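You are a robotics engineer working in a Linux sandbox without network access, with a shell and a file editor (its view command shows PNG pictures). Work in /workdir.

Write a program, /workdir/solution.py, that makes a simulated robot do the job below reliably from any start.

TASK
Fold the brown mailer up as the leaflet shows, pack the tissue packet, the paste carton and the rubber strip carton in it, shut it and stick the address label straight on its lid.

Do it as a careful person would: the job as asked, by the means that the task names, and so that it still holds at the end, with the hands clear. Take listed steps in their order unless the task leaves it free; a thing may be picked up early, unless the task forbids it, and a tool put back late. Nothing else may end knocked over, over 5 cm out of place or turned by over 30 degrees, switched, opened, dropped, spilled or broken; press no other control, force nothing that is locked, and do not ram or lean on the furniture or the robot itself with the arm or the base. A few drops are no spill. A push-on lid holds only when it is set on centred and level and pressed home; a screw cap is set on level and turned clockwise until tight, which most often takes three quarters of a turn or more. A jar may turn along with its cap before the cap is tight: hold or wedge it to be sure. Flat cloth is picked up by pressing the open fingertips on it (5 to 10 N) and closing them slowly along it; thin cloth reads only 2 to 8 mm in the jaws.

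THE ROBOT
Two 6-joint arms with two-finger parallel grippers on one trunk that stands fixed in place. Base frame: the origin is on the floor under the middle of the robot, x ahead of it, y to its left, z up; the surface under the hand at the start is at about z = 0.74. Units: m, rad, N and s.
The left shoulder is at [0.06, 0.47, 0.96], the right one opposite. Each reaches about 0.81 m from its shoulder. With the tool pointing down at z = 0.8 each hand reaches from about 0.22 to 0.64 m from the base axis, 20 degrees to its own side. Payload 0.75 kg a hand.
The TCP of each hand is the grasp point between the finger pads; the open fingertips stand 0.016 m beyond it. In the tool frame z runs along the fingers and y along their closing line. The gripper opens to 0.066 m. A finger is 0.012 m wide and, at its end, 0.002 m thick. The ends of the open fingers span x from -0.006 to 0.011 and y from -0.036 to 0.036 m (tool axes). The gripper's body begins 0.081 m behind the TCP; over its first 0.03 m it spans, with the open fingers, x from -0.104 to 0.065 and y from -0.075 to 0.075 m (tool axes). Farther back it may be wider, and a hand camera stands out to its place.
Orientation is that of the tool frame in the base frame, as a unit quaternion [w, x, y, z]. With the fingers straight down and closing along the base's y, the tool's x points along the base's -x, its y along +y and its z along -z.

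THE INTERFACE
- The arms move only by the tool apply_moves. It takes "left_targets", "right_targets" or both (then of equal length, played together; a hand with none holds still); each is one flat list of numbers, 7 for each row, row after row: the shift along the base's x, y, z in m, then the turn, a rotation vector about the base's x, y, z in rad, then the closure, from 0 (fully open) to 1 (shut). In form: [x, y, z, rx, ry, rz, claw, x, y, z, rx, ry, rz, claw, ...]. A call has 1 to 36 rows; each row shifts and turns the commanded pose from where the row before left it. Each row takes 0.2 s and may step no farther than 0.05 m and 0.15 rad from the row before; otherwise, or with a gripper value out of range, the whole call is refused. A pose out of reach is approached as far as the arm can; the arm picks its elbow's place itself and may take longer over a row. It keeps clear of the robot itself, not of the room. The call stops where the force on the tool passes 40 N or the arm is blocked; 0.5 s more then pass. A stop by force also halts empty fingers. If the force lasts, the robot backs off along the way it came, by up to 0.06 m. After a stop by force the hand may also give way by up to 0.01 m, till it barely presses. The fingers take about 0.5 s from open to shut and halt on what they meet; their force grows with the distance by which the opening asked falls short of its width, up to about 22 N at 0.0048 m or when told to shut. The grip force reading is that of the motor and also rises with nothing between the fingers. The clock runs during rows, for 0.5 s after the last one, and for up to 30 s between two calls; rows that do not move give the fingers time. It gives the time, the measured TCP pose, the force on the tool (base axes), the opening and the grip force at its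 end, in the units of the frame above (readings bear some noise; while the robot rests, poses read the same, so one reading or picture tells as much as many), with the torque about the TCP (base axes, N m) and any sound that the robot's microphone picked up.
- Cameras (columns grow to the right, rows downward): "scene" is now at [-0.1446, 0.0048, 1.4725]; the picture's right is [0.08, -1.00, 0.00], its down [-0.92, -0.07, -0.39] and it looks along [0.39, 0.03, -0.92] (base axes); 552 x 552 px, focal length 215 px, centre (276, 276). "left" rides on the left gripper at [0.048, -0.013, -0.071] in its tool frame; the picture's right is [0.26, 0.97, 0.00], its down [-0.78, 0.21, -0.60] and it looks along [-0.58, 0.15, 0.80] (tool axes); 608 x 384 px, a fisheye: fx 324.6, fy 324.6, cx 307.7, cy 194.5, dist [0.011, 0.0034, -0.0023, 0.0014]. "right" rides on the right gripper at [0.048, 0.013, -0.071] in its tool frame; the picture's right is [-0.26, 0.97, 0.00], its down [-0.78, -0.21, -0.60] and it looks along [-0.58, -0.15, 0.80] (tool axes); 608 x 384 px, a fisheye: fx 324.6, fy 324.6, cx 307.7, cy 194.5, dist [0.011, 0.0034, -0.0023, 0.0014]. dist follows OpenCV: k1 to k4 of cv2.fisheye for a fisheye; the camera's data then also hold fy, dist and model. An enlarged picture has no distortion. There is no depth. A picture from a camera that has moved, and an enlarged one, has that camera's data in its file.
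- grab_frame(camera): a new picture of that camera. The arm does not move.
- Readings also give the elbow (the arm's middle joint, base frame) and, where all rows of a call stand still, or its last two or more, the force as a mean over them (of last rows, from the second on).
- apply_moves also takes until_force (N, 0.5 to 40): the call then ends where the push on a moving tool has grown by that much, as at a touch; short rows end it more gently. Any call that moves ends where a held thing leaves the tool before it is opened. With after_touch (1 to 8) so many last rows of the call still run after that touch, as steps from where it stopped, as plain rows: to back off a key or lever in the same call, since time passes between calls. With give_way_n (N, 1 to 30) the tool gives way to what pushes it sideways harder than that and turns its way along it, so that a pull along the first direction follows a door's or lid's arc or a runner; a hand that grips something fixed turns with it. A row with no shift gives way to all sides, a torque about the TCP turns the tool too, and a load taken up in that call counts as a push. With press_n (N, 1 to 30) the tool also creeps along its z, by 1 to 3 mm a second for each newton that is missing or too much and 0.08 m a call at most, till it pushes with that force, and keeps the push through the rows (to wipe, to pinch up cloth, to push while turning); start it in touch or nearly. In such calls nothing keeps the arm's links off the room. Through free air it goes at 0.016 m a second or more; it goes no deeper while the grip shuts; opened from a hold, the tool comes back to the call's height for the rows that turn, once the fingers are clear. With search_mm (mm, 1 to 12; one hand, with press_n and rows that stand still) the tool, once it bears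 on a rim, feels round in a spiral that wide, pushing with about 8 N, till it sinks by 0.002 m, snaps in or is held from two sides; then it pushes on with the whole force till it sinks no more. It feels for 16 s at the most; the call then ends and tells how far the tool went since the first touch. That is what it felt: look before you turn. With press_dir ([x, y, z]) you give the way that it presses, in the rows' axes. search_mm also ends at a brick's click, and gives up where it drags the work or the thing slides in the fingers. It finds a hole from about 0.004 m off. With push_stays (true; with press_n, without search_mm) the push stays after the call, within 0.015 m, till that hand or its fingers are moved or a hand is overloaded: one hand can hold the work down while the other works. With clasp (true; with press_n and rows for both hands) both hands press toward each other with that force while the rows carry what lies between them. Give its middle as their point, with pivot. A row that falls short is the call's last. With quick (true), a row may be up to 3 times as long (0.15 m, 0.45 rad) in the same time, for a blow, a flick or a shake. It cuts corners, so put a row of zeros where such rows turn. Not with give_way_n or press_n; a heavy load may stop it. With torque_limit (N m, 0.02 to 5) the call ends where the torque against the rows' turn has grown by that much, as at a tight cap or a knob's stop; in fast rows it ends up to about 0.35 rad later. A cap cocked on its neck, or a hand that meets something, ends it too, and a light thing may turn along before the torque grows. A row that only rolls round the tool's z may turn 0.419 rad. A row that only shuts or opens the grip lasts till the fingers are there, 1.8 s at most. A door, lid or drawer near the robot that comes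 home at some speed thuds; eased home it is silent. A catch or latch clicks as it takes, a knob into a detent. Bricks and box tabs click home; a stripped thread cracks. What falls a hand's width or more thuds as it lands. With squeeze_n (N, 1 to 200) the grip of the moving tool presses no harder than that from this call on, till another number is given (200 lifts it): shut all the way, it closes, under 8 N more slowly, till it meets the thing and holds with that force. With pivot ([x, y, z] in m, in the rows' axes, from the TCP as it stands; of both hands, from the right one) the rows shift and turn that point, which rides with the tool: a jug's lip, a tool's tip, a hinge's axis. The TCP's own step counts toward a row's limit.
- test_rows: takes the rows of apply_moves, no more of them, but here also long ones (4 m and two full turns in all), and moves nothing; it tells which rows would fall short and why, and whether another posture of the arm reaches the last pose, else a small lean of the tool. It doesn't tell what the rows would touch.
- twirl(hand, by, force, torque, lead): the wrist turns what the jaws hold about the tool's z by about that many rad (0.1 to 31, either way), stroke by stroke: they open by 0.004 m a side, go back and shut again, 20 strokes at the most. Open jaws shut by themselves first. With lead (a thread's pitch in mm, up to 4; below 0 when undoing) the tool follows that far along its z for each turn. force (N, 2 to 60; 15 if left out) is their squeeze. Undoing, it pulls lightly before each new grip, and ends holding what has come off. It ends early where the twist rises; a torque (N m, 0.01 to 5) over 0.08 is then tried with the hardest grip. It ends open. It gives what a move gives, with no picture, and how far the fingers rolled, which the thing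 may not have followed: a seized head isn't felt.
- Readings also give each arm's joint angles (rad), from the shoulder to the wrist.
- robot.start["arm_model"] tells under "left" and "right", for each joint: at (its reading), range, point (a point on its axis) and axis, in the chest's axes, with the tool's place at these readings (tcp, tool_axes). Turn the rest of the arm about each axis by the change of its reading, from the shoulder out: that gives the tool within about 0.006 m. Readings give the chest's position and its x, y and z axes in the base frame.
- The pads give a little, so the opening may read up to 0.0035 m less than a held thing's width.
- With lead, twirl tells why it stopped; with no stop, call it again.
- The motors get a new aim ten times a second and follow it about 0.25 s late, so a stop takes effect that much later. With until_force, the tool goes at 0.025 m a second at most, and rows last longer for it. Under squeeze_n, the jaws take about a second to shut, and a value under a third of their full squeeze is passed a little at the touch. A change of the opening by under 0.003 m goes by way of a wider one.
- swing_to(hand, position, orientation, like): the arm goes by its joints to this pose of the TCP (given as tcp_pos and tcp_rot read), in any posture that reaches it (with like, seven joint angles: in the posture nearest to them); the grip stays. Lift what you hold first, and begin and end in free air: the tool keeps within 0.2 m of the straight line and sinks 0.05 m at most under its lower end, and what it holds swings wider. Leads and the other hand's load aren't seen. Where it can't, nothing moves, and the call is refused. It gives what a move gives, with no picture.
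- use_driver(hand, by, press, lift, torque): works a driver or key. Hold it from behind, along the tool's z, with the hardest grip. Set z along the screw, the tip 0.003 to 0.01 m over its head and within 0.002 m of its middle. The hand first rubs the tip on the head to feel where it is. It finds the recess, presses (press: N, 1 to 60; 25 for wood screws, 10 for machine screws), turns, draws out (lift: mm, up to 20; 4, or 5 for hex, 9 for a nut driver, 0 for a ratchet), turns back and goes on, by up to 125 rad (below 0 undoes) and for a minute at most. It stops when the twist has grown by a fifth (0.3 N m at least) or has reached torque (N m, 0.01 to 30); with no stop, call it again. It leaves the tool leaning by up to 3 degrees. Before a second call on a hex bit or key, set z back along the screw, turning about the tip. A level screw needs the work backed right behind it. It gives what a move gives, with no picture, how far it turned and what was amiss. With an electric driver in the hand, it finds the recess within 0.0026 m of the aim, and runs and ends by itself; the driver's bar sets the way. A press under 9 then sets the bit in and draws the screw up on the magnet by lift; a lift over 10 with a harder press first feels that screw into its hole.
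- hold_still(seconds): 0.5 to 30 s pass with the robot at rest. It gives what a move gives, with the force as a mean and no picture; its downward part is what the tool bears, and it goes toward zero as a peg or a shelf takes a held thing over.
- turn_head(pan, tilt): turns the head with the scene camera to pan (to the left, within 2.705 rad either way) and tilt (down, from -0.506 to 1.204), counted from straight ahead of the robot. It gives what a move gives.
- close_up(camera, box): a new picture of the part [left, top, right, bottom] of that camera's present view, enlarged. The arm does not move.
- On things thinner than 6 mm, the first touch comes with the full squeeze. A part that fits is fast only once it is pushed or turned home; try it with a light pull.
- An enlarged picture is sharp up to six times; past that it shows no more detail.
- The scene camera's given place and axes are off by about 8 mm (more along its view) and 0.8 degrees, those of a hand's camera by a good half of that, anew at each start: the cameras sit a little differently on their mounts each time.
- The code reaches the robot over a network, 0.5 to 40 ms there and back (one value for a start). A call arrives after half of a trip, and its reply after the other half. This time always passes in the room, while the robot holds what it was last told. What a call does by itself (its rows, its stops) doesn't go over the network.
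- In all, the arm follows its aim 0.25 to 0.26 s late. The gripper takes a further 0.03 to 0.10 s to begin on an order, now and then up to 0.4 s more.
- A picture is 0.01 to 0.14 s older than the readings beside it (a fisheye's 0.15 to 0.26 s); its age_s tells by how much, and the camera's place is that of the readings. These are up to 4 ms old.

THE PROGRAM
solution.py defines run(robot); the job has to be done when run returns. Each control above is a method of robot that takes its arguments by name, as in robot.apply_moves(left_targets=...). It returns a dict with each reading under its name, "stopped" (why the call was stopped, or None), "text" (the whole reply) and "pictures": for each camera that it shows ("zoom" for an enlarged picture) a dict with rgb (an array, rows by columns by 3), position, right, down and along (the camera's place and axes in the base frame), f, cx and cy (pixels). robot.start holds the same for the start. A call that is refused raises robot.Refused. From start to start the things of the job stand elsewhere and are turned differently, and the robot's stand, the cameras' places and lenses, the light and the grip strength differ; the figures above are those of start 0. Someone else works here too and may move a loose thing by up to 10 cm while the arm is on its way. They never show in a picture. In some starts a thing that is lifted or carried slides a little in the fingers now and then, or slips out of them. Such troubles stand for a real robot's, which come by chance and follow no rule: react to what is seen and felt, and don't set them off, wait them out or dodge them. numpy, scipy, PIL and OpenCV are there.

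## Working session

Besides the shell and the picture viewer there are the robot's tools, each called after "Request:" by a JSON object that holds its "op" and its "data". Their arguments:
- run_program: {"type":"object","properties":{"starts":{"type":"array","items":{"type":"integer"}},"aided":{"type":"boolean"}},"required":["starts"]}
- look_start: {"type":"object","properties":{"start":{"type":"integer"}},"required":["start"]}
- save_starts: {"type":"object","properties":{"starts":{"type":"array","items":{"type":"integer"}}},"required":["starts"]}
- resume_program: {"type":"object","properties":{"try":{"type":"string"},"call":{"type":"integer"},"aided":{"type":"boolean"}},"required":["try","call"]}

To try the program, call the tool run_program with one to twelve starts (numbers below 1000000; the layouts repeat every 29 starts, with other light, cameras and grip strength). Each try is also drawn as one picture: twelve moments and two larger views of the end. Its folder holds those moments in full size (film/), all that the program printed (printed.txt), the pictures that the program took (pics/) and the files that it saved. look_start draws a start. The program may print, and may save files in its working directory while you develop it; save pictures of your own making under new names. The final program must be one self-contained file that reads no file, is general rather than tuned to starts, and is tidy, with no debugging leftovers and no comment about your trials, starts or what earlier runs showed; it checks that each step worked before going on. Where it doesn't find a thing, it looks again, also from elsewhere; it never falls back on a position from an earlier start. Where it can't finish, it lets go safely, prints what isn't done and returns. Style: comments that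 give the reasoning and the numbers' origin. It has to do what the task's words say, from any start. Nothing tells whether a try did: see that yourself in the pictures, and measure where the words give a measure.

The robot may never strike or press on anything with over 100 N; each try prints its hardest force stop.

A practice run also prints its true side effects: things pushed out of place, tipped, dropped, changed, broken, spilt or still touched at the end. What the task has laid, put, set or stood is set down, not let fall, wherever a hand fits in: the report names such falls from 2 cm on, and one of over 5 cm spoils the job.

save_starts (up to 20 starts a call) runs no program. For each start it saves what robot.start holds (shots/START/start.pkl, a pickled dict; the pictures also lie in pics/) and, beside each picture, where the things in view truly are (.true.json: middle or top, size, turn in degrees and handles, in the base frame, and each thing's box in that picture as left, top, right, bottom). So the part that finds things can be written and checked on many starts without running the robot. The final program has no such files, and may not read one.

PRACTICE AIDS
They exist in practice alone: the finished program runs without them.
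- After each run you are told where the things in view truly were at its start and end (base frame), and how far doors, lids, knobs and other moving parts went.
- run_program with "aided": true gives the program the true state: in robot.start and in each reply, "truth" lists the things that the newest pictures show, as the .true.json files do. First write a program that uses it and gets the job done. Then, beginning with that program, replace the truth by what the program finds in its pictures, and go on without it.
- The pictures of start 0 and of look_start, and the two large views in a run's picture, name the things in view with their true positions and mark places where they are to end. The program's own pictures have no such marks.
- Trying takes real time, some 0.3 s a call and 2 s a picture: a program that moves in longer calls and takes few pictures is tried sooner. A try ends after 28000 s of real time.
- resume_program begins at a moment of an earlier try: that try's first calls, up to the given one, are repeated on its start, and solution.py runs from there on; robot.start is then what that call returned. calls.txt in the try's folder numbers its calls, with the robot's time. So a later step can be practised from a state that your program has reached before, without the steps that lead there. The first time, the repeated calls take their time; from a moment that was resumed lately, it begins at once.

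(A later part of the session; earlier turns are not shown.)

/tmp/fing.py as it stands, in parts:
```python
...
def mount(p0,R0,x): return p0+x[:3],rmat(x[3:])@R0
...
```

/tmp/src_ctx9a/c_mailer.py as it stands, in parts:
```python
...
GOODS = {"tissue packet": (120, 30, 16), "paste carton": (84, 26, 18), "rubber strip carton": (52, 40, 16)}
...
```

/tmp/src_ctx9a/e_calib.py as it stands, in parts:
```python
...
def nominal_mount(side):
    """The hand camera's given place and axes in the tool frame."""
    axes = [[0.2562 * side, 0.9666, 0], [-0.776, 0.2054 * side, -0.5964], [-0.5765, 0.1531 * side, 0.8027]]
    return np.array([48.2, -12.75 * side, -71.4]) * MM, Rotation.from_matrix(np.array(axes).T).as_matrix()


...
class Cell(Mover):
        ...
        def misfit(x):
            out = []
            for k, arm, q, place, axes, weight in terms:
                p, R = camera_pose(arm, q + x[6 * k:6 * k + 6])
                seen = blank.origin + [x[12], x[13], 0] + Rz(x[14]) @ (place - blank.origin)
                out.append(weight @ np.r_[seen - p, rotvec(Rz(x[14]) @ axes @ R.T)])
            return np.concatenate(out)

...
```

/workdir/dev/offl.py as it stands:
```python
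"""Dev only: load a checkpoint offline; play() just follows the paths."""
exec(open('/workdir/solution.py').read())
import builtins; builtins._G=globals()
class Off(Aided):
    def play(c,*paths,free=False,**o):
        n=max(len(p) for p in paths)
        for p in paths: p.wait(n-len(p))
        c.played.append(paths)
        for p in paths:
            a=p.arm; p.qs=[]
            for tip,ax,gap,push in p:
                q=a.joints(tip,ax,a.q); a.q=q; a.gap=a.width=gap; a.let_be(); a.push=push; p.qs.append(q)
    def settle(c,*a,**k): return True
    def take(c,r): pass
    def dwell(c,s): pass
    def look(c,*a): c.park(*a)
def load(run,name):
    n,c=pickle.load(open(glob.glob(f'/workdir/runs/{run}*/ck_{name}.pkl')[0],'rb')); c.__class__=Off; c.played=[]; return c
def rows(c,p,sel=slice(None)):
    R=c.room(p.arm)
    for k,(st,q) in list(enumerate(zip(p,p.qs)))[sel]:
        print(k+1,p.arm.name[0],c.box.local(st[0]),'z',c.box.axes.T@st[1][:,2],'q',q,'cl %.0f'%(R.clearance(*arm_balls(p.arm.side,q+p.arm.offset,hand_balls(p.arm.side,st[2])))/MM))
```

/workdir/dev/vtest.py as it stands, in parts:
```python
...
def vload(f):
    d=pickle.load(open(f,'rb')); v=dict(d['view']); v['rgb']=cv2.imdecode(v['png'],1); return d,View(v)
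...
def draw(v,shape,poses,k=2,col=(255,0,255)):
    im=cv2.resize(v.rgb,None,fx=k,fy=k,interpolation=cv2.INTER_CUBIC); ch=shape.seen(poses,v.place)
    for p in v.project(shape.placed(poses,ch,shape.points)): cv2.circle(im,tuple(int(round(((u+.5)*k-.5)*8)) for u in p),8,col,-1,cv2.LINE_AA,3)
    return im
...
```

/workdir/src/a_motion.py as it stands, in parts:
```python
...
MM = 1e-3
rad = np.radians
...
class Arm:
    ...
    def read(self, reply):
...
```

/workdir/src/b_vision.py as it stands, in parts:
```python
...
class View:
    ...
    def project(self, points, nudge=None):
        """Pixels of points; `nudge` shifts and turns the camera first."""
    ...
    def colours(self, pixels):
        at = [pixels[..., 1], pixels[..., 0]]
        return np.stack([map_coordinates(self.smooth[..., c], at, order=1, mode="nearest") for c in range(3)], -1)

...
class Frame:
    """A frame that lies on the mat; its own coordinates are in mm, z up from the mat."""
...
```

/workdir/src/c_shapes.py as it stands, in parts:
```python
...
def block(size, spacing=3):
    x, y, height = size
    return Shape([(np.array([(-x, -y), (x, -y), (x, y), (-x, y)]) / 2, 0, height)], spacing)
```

```bash
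cd /workdir && cat > /tmp/q2.py <<'EOF'
exec(open('/workdir/dev/offl.py').read())
np.set_printoptions(precision=0)
for r in ('077_start7','079_start7','077_start0','077_start18','077_start27','079_start15','079_start10'):
    c=load(r,'aside'); m=c.misfit.reshape(-1,6); print(r,[len(v) for v in c.sights.values()],c.left.offset/MM,c.right.offset/MM,np.linalg.norm(m,axis=1),(c.left.mount[0]-nominal_mount(1)[0])/MM)
exec(open('/workdir/dev/vtest.py').read().split("import sys")[1].split("if __name__")[0])
ims=[]
for r,k in (('077_start27','tissue packet'),('077_start1','tissue packet'),('077_start18','paste carton'),('077_start0','paste carton')):
    d,v=vload(f'/workdir/runs/{r}/d_036_goods.pkl'); F=Frame(*(np.array(d['truth'][k]['centre'][:2])+d['off']),rad(d['truth'][k]['yaw']))
    im=draw(v,block(GOODS[k]),(F.axes[None],F.origin[None]),3); x,y=(v.project(F.origin)*3).astype(int); ims.append(im[max(0,y-200):max(0,y-200)+400,max(0,x-200):max(0,x-200)+400])
    if 'paste' in k: print([v.colours(v.project(F([[x,y,18]])))[0] for x in(-34,34) for y in(-9,9)],v.colours(v.project(F([[0,-40,0]]))))
cv2.imwrite('/workdir/my/a.png',np.hstack(ims)[...,::-1])
EOF
python3 /tmp/q2.py
```

```text
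077_start7 [7, 7] [-10.  14. -10.  11. -32. -65.] [-14.   7. -11.  44.  -7.  25.] [10. 10.  9. 19. 18.  9. 15.  2.  2.  3.  3.  4.  2.  3.] [-11.   8.  -2.]
079_start7 [7, 7] [ -8.  13.  -9.  14. -29. -58.] [-14.   6. -10.  45.  -7.  25.] [ 8.  8.  9. 16. 14.  7. 14.  2.  2.  2.  4.  4.  3.  2.] [-10.   8.  -1.]
077_start0 [8, 8] [ 17.  10. -10. -11.  39. -68.] [ -2.  -0.  -1.  34. -27.  49.] [4. 2. 2. 4. 4. 3. 2. 2. 1. 1. 3. 2. 3. 3. 1. 4.] [-5. -2.  2.]
077_start18 [8, 6] [ -0.   2.  -1.  13.  -3. -10.] [ -1.  32. -36.  -5.  25.  96.] [ 2.  2.  2.  3.  2.  4.  1.  0.  5. 10.  6.  9.  3. 14.] [-1. -1.  2.]
077_start27 [6, 8] [ -7.   5.  -9.  -6. -54. -45.] [ -3.   4.   0. -26. -37.  13.] [2. 2. 2. 2. 4. 2. 2. 1. 2. 2. 2. 4. 1. 2.] [ 6. -4. -1.]
079_start15 [4, 5] [-29.   3.  -1.  47.  -3. -58.] [  4.  -1.   6. -19.  21.  58.] [1. 5. 2. 4. 1. 0. 3. 6. 1.] [ 3.  2. -2.]
079_start10 [8, 7] [-17.  -3.   7.  -6. -59. -35.] [-21.  -1.   3.  17.  19. -80.] [2. 4. 3. 4. 5. 5. 2. 1. 1. 2. 1. 0. 1. 1. 0.] [-4.  2.  4.]
[array([ 64., 123.,  96.], dtype=float32), array([ 65., 124.,  98.], dtype=float32), array([232., 234., 228.], dtype=float32), array([232., 230., 225.], dtype=float32)] [[ 72. 104.  83.]]
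[array([ 77., 141., 106.], dtype=float32), array([ 77., 141., 105.], dtype=float32), array([248., 247., 235.], dtype=float32), array([186., 181., 173.], dtype=float32)] [[ 85. 111.  85.]]
```

View /workdir/my/a.png

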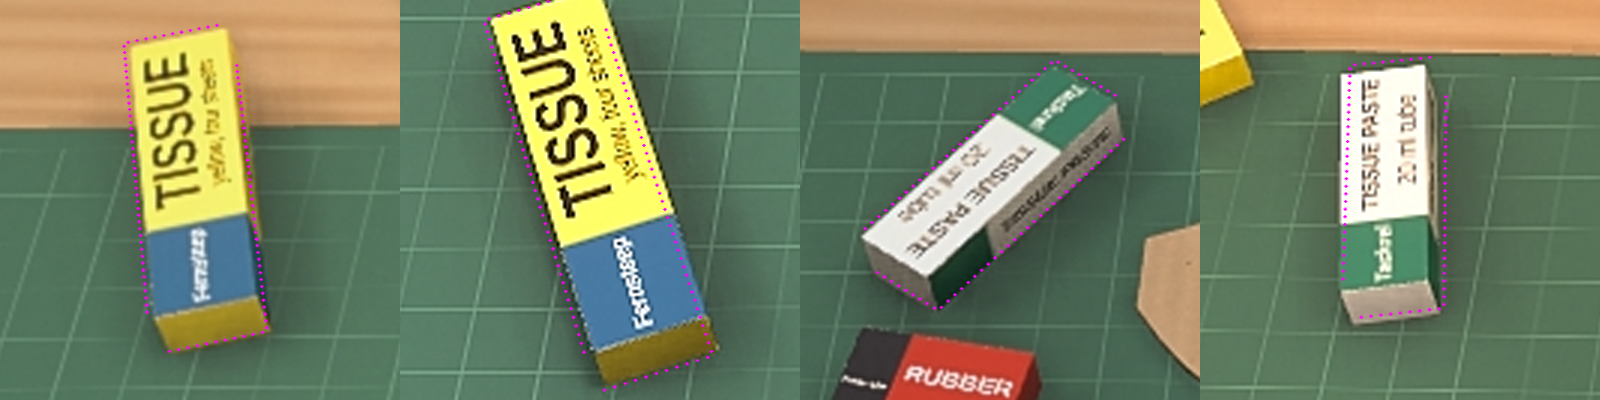

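```bash
cd /workdir && ls && wc -l src/*.py dev/*.py
```

```text
__pycache__
build.sh
dev
last.sh
mont.py
my
pics
runs
shots
solution.py
src
start0
   377 src/a_motion.py
   189 src/b_vision.py
    60 src/c_mailer.py
   132 src/c_shapes.py
    54 src/c_view_mailer.py
   151 src/d_space.py
   162 src/e_calib.py
    90 src/e_watch.py
   192 src/f_fold.py
   173 src/g_sides.py
    95 src/h_pack.py
   114 src/i_lid.py
    60 src/j_label.py
    65 src/k_job.py
    15 dev/chk.py
    60 dev/dry.py
     8 dev/e1.py
    18 dev/e2.py
    16 dev/e3.py
    26 dev/e4.py
    20 dev/e5.py
     9 dev/e6.py
    88 dev/e7.py
     5 dev/e8.py
    67 dev/geo.py
   179 dev/harness.py
    33 dev/kin0.py
     5 dev/off.py
    22 dev/offl.py
    19 dev/vgoods.py
    61 dev/vis0.py
    26 dev/vtest.py
  2591 total
```

```bash
cd /workdir && cat src/a_motion.py
```

```text
from contextlib import suppress

import numpy as np
import cv2
from scipy.ndimage import map_coordinates
from scipy.spatial.transform import Rotation
from scipy.stats import theilslopes

MM = 1e-3
rad = np.radians
EX, EY, EZ = np.eye(3)


class Failed(Exception):
    """A step that could not be done; the text says which."""


class Blocked(Failed):
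    """A hand met something; the step may be tried again after a new look."""


def Rx(a):
    c, s = np.cos(a), np.sin(a)
    return np.array([[1, 0, 0], [0, c, -s], [0, s, c]])


def Ry(a):
    c, s = np.cos(a), np.sin(a)
    return np.array([[c, 0, s], [0, 1, 0], [-s, 0, c]])


def Rz(a):
    c, s = np.cos(a), np.sin(a)
    return np.array([[c, -s, 0], [s, c, 0], [0, 0, 1]])


def rotvec(R):
    return Rotation.from_matrix(R).as_rotvec()


def turn(v):
    return cv2.Rodrigues(np.asarray(v, float))[0]


def unit(v):
    v = np.asarray(v, float)
    return v / np.linalg.norm(v)


def wrap(a):
    return (a + np.pi) % (2 * np.pi) - np.pi


def aim(z, y):
    """Tool axes with the fingers along z, closing along y as nearly as can be."""
    z = unit(z)
    y = unit(np.asarray(y, float) - z * np.dot(y, z))
    return np.column_stack([np.cross(y, z), y, z])


def point(z, top):
    """Tool axes with the fingers along z and the bulky camera bracket (-x) toward `top`."""
    return aim(z, np.cross(top, z))


# ---------------------------------------------------------------- the arms

DOWN = np.diag([-1.0, 1.0, -1.0])
# Link lengths, from robot.start["arm_model"].
UPPER, UPPER_LEAN, FORE, HAND = np.hypot(0.06, 0.3), np.arctan2(0.06, 0.3), 0.2997, 0.1997
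WRIST_TO_TOOL = np.array([[0, 0, 1.0], [0, 1, 0], [-1, 0, 0]])
JOINT_LOW = np.array([-3.0, -1.75, 0.30, -2.9, -1.76, -2.9])
JOINT_HIGH = np.array([3.0, 1.16, 3.0, 2.9, 2.12, 2.9])
OPENING = 0.066
# Middle of the shut fingers' end, in tool axes. All hand paths are paths of this point.
TIP = np.array([3.5, 0, 16]) * MM
# From slow sweeps: how far each joint's aim leads it per N m of torque read, the middle of the
# torque readings between which it sticks, and the lead that its friction takes (rad). At the
# shoulder that is 20 mm of dead way in height each time it reverses.
GIVE = np.array([7.5, 8.0, 3.9, 20, 12, 20]) * 1e-3
MID_TORQUE = np.array([0, 0.75, 0.15, 0, 0, 0])
WIND_UP = np.array([3.0, 20, 6.5, 2, 4.2, 1.5]) * 1e-3
ROW_TIME = 0.2
# Corners of the gripper's rail, camera bracket and wrist (tool axes). By test_rows they must stay
# ahead of x = 0.177 wherever they are lower than the top of the robot's own platform.
BULK = np.array([[x, y * s, z] for s in (1, -1) for x, y, z in (
    (-20, 75, -74), (17, 75, -74), (-20, 75, -97), (17, 75, -97), (-36, 60, -96), (29, 60, -96), (-105, 21, -96),
    (-115, 21, -118), (-73, 21, -137), (-22, 33, -135), (22, 33, -135), (-22, 33, -180), (22, 33, -180))]) * MM
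PLATFORM_X, PLATFORM_Z = 0.177, 0.9


def leaning(side, out, toward=0, roll=0):
    """Tool axes with the hand leaning `out` to that side and `toward` the robot, rolled first (degrees)."""
    return Rx(rad(-out * side)) @ Ry(rad(-toward)) @ Rz(rad(roll * side)) @ DOWN


def side_on(side, ahead, pitch):
    """Tool axes from that side, bracket up: pointing inward, `ahead` of that and `pitch` down (degrees)."""
    a, p = rad(ahead), rad(pitch)
    return point([np.cos(p) * np.sin(a), -side * np.cos(p) * np.cos(a), -np.sin(p)], EZ)


def corner_drop(axes):
    """How far (mm) the lowest corner of a 10 by 2 mm fingertip lies under its middle."""
    return abs(axes[2, 0]) * 5 + abs(axes[2, 1]) * 2


def finger(axes, gap, toward):
    """From the point between the fingertips to the inner edge of the one that lies more `toward`."""
    return axes[:, 1] * gap / 2 * np.sign(axes[:, 1] @ toward)


def shoulder(side):
    return np.array([0.06, 0.47 * side, 0.96])


def forward(side, q):
    """TCP, tool axes, and the axis and a point of each joint."""
    S = shoulder(side)
    R1 = Rz(q[0])
    E = S + R1 @ Ry(q[1]) @ [0.06, 0, 0.3]
    R3 = R1 @ Ry(q[1] + q[2] - np.pi / 2)
    W = E + R3[:, 0] * FORE
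    R4 = R3 @ Rx(q[3])
    R5 = R4 @ Ry(q[4])
    R6 = R5 @ Rx(q[5])
    axes = np.array([EZ, R1[:, 1], R1[:, 1], R3[:, 0], R4[:, 1], R5[:, 0]])
    return W + R6[:, 0] * HAND, R6 @ WRIST_TO_TOOL, axes, np.array([S, S, E, W, W, W])


def inverse(side, tcp, R, near=None):
    """Joint angles for a TCP pose, on the wrist's branch nearest to `near`; None out of reach."""
    w = tcp - R[:, 2] * HAND - shoulder(side)
    d = np.linalg.norm(w)
    if not 0.05 < d < UPPER + FORE:
        return None
    q1 = np.arctan2(w[1], w[0])
    q2 = (np.arctan2(np.hypot(w[0], w[1]), w[2]) - UPPER_LEAN
          - np.arccos((UPPER**2 + d * d - FORE**2) / (2 * UPPER * d)))
    q3 = np.pi + UPPER_LEAN - np.arccos((UPPER**2 + FORE**2 - d * d) / (2 * UPPER * FORE))
    M = (Rz(q1) @ Ry(q2 + q3 - np.pi / 2)).T @ R @ WRIST_TO_TOOL.T
    q4, q5, q6 = np.arctan2(M[1, 0], -M[2, 0]), np.arccos(np.clip(M[0, 0], -1, 1)), np.arctan2(M[0, 1], M[0, 2])
    q = np.array([q1, q2, q3, q4, q5, q6])
    if near is None:
        return q
    flipped = np.array([q1, q2, q3, q4 + np.pi, -q5, q6 + np.pi])
    return min((near + wrap(q - near), near + wrap(flipped - near)), key=lambda v: abs(v - near).sum())


def sag(side, q):
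    """Lead that the arm's own weight takes at each joint (masses and rates fitted to readings)."""
    _, R, axes, at = forward(side, q)
    masses = ((0.8, 0.3 * at[1] + 0.7 * at[2], 2), (0.73, 0.45 * at[2] + 0.55 * at[3], 4),
              (0.75, at[3] + R @ [-0.019, 0, 0.095], 6))
    load = sum(m * 9.81 * np.cross(axes, p - at)[:, 2] * (np.arange(6) < n) for m, p, n in masses)
    return load * np.array([0, 3.6, 2.5, 10, 5, 0]) * 1e-3


class Arm:
    """One arm: its readings, their calibration, and the pose it was last sent to."""

    def __init__(self, name, reply):
        self.name, self.side = name, 1 if name == "left" else -1
        self.offset = np.zeros(6)      # true joint angles less the read ones
        self.sense = np.zeros(6)       # way each joint last turned, -1 to 1
        self.mount = None              # the camera's true place and axes in the tool frame
        self.read(reply)
        self.gap = min(self.width, OPENING)
        # Per joint: a constant part of its aim's lead and its wind-up, learnt from each free move.
        self.lead = np.column_stack([np.zeros(6), WIND_UP])
        self.doubt = np.array([np.diag([0.003, 0.2 * w]) ** 2 for w in WIND_UP])
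        self.learnt_at = self.q.copy()
        self.find_aim()
        self.let_be()

    def read(self, reply):
        get = lambda key: np.array(reply[f"{self.name}_{key}"], float)
        q = get("joint angles")[[0, 1, 3, 4, 5, 6]] * ([-1, 1, 1, -1, 1, -1] if self.side > 0 else 1)
        # The TCP is read finer than the joints, so it refines the three large joints.
        tcp, _, axes, points = forward(self.side, q)
        q[:3] += np.linalg.lstsq(np.cross(axes[:3], tcp - points[:3]).T, get("tcp_pos") - tcp, rcond=0.1)[0]
        self.q, self.width = q, float(get("width"))
        force = get("mean force" if f"{self.name}_mean force" in reply else "wrist_force")
        # The force reading stands for the large joints' torques, the moment for the wrist's.
        self.torque = np.r_[np.cross(axes[:3], points[3] - points[:3]) @ force, axes[3:] @ get("moment")]
        self.force = force

    def pose(self):
        """Where the fingertip truly is, and the tool's axes."""
        tcp, R = forward(self.side, self.q + self.offset)[:2]
        return tcp + R @ TIP, R

    def let_be(self):
        """Take the present pose as the goal, which ends any push."""
        self.goal, self.goal_axes = self.pose()
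        self.goal_q, self.loaded_q, self.push = self.q.copy(), self.q.copy(), np.zeros(3)

    def joints(self, tip, R, near=None):
        """Readings that put the fingertip at this pose; None if the arm can't take them."""
        q = inverse(self.side, tip - R @ TIP, R, None if near is None else near + self.offset)
        if q is None:
            return None
        q = q - self.offset
        return q if np.all(q > JOINT_LOW) and np.all(q < JOINT_HIGH) else None

    def ease(self, tip, R):
        """How well the arm takes this pose (rad to spare): under 0 it can't, from 0.35 on it works well.

        A straight wrist is to be shunned like a joint's limit: there the rolls swing wildly. So is
        a straight elbow, with which the joints' friction reads as a force large enough to stop the robot.
        """
        q = self.joints(tip, R)
        bulk = tip + (BULK - TIP) @ R.T
        room = np.maximum(bulk[:, 0] - PLATFORM_X, bulk[:, 2] - PLATFORM_Z).min()
        return -1 if q is None else min(q[4], q[2] - 0.3, (q - JOINT_LOW).min() + 0.25, (JOINT_HIGH - q).min() + 0.25, room * 60)

    def choose(self, choices, poses):
        """The first of the choices whose poses(choice) the arm takes well, or else the best."""
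        rated = [(min(0.35, *(self.ease(*pose) for pose in poses(choice))), -k) for k, choice in enumerate(choices)]
        return choices[-max(rated)[1]]

    def error(self):
        """From the fingertip to its goal; against a thing this is the push, about 1 N a mm."""
        return self.goal - self.pose()[0]

    def yields(self, q):
        """How far each joint gives way for each newton at the fingertip."""
        tcp, R, axes, points = forward(self.side, q)
        return GIVE[:, None] * np.cross(axes, tcp + R @ TIP - points)

    def felt(self):
        """The fingertip's push, from how far the joints trail their goals; good to about 2 N."""
        trust = np.array([1, 0.5, 1, 1, 1, 0.3])
        return np.linalg.lstsq(self.yields(self.q) * trust[:, None], (self.loaded_q - self.q) * trust, rcond=None)[0]

    def find_aim(self):
        """The pose that the motors aim at, from the torques: at the start, and after a stop."""
        self.aim = forward(self.side, self.q + sag(self.side, self.q) + self.lead[:, 0]
                           - (self.torque - MID_TORQUE) * GIVE)[:2]
        self.doubt[:, 0, 0] += 0.002**2

    def learn(self):
        """Kalman step on the leads, from how far a free move ended off its goal."""
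        travel = abs(self.q - self.learnt_at).sum()
        self.learnt_at = self.q.copy()
        for j in range(6):
            P = self.doubt[j] + np.diag([0.001 + 0.003 * min(travel, 1), 0.02 * WIND_UP[j]]) ** 2
            h = np.array([1, self.sense[j]])
            gain = P @ h / (h @ P @ h + 0.0007**2)
            self.lead[j] += gain * np.clip(self.goal_q[j] - self.q[j], -0.02, 0.02)
            self.lead[j, 1] = np.clip(self.lead[j, 1], 0.3 * WIND_UP[j], 2 * WIND_UP[j])
            self.doubt[j] = P - np.outer(gain, h @ P)

    def rows(self, path):
        """Rows for apply_moves that take the true fingertip along (tip, axes, gap, push) steps.

        Each joint is aimed past its goal by the lead that weight, friction and the push take.
        """
        tcp, R = self.aim
        rows = []
        for tip, axes, gap, push in path:
            q = self.joints(tip, axes, self.goal_q)
            if q is None:
                raise Failed(f"the {self.name} hand can't reach {np.round(tip, 3)}")
            loaded = q + self.yields(q) @ push
            self.sense = np.clip(self.sense + (loaded - self.loaded_q) / 0.001, -1, 1)
            tcp2, R2 = forward(self.side, loaded + sag(self.side, q) + self.lead[:, 0] + self.sense * self.lead[:, 1])[:2]
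            # A row's limits are 0.05 m and 0.15 rad; what is over goes into the next row.
            shift, spin = tcp2 - tcp, rotvec(R2 @ R.T)
            shift = np.round(shift * min(1, 0.049 / max(np.linalg.norm(shift), 1e-9)), 4)
            spin = np.round(spin * min(1, 0.148 / max(np.linalg.norm(spin), 1e-9)), 3)
            tcp, R = tcp + shift, turn(spin) @ R
            rows += [*shift, *spin, float(np.clip(1 - gap / OPENING, 0, 1))]
            self.goal, self.goal_axes, self.goal_q, self.gap = np.array(tip), axes, q, gap
            self.loaded_q, self.push = loaded, push
        self.aim = tcp, R
        return [float(v) for v in rows]


class Path(list):
    """Steps of one row each, built on from an arm's goal."""

    def __init__(self, arm):
        super().__init__()
        self.arm, self.end = arm, (arm.goal, arm.goal_axes, arm.gap, arm.push)

    def to(self, tip=None, axes=None, gap=None, push=None, speed=0.12, steps=None):
        p0, R0, g0, f0 = self.end
        f1 = f0 if push is None else np.zeros(3) + push
        p1 = p0 if tip is None else np.asarray(tip, float)
        spin = np.zeros(3) if axes is None else rotvec(axes @ R0.T)
        g1 = g0 if gap is None else gap
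        n = steps or int(max(1, np.ceil(np.linalg.norm(p1 - p0) / (speed * ROW_TIME)),
                             np.ceil(np.linalg.norm(spin) / min(0.11, speed)), np.ceil(abs(g1 - g0) / 0.02),
                             np.ceil(np.linalg.norm(f1 - f0) / 3)))
        for k in np.arange(1, n + 1) / n:
            self.append((p0 + (p1 - p0) * k, turn(spin * k) @ R0, g0 + (g1 - g0) * k, f0 + (f1 - f0) * k))
        self.end = self[-1]
        return self

    def by(self, shift, **how):
        return self.to(self.end[0] + shift, **how)

    def wait(self, steps):
        self.extend([self.end] * steps)
        return self


class Rig:
    """The robot's calls, with both arms kept up to date."""

    def __init__(self, robot):
        self.robot = robot
        self.left, self.right = Arm("left", robot.start), Arm("right", robot.start)
        self.arms = (self.left, self.right)
        self.stopped, self.clicks = None, 0

    def take(self, reply):
        for arm in self.arms:
            arm.read(reply)
        self.stopped, self.text = reply["stopped"], reply["text"]
        self.clicks += "click" in self.text

    def play(self, *paths, free=False, **options):
        """Run paths side by side; `free` if they end in free air."""
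        n = max(len(p) for p in paths)
        for path in paths:
            path.wait(n - len(path))
        # 33 rows and three still ones, which let the arm come to rest and give a mean force.
        for k in range(0, n, 33):
            targets = {}
            for path in paths:
                rows = path.arm.rows(path[k:k + 33])
                targets[path.arm.name + "_targets"] = rows + [0, 0, 0, 0, 0, 0, rows[-1]] * 3
            self.take(self.robot.apply_moves(**targets, **options))
            if self.stopped:
                for path in paths:
                    path.arm.find_aim()
                    path.arm.let_be()
                raise Blocked(self.stopped)
            for path in paths:
                if f"{path.arm.name} hand out of reach" in self.text:
                    path.arm.find_aim()
        for path in paths if free else ():
            path.arm.learn()

    def settle(self, *arms, within=1.0 * MM):
        """In free air, take out what is left between the fingertips and their goals.

        False if a hand stays well off: then it has met something, and what it learnt is void.
        """
        learnt = [arm.lead.copy() for arm in arms]
        for _ in range(3):
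            off = [arm for arm in arms if np.linalg.norm(arm.error()) > within]
            if not off:
                break
            for arm in off:
                # A joint within an encoder's step (1.5 mrad) of its goal is left as it is.
                miss = arm.goal_q - arm.q
                arm.sense = np.where(abs(miss) > 0.0008, np.sign(miss), 0.7 * arm.sense)
            self.play(*[Path(arm).wait(1) for arm in off], free=True)
        if all(np.linalg.norm(arm.error()) < within + 4 * MM for arm in arms):
            return True
        for arm, lead in zip(arms, learnt):
            arm.lead = lead
        return False

    def go(self, *paths, **how):
        """Run paths that end in free air, and settle there."""
        self.play(*paths, free=True)
        if not self.settle(*[p.arm for p in paths], **how):
            raise Blocked("a hand met something on its way")

    def picture(self, camera, box=None):
        if box is None:
            return View(self.robot.grab_frame(camera=camera)["pictures"][camera])
        return View(self.robot.close_up(camera=camera, box=[int(v) for v in box])["pictures"]["zoom"])
```

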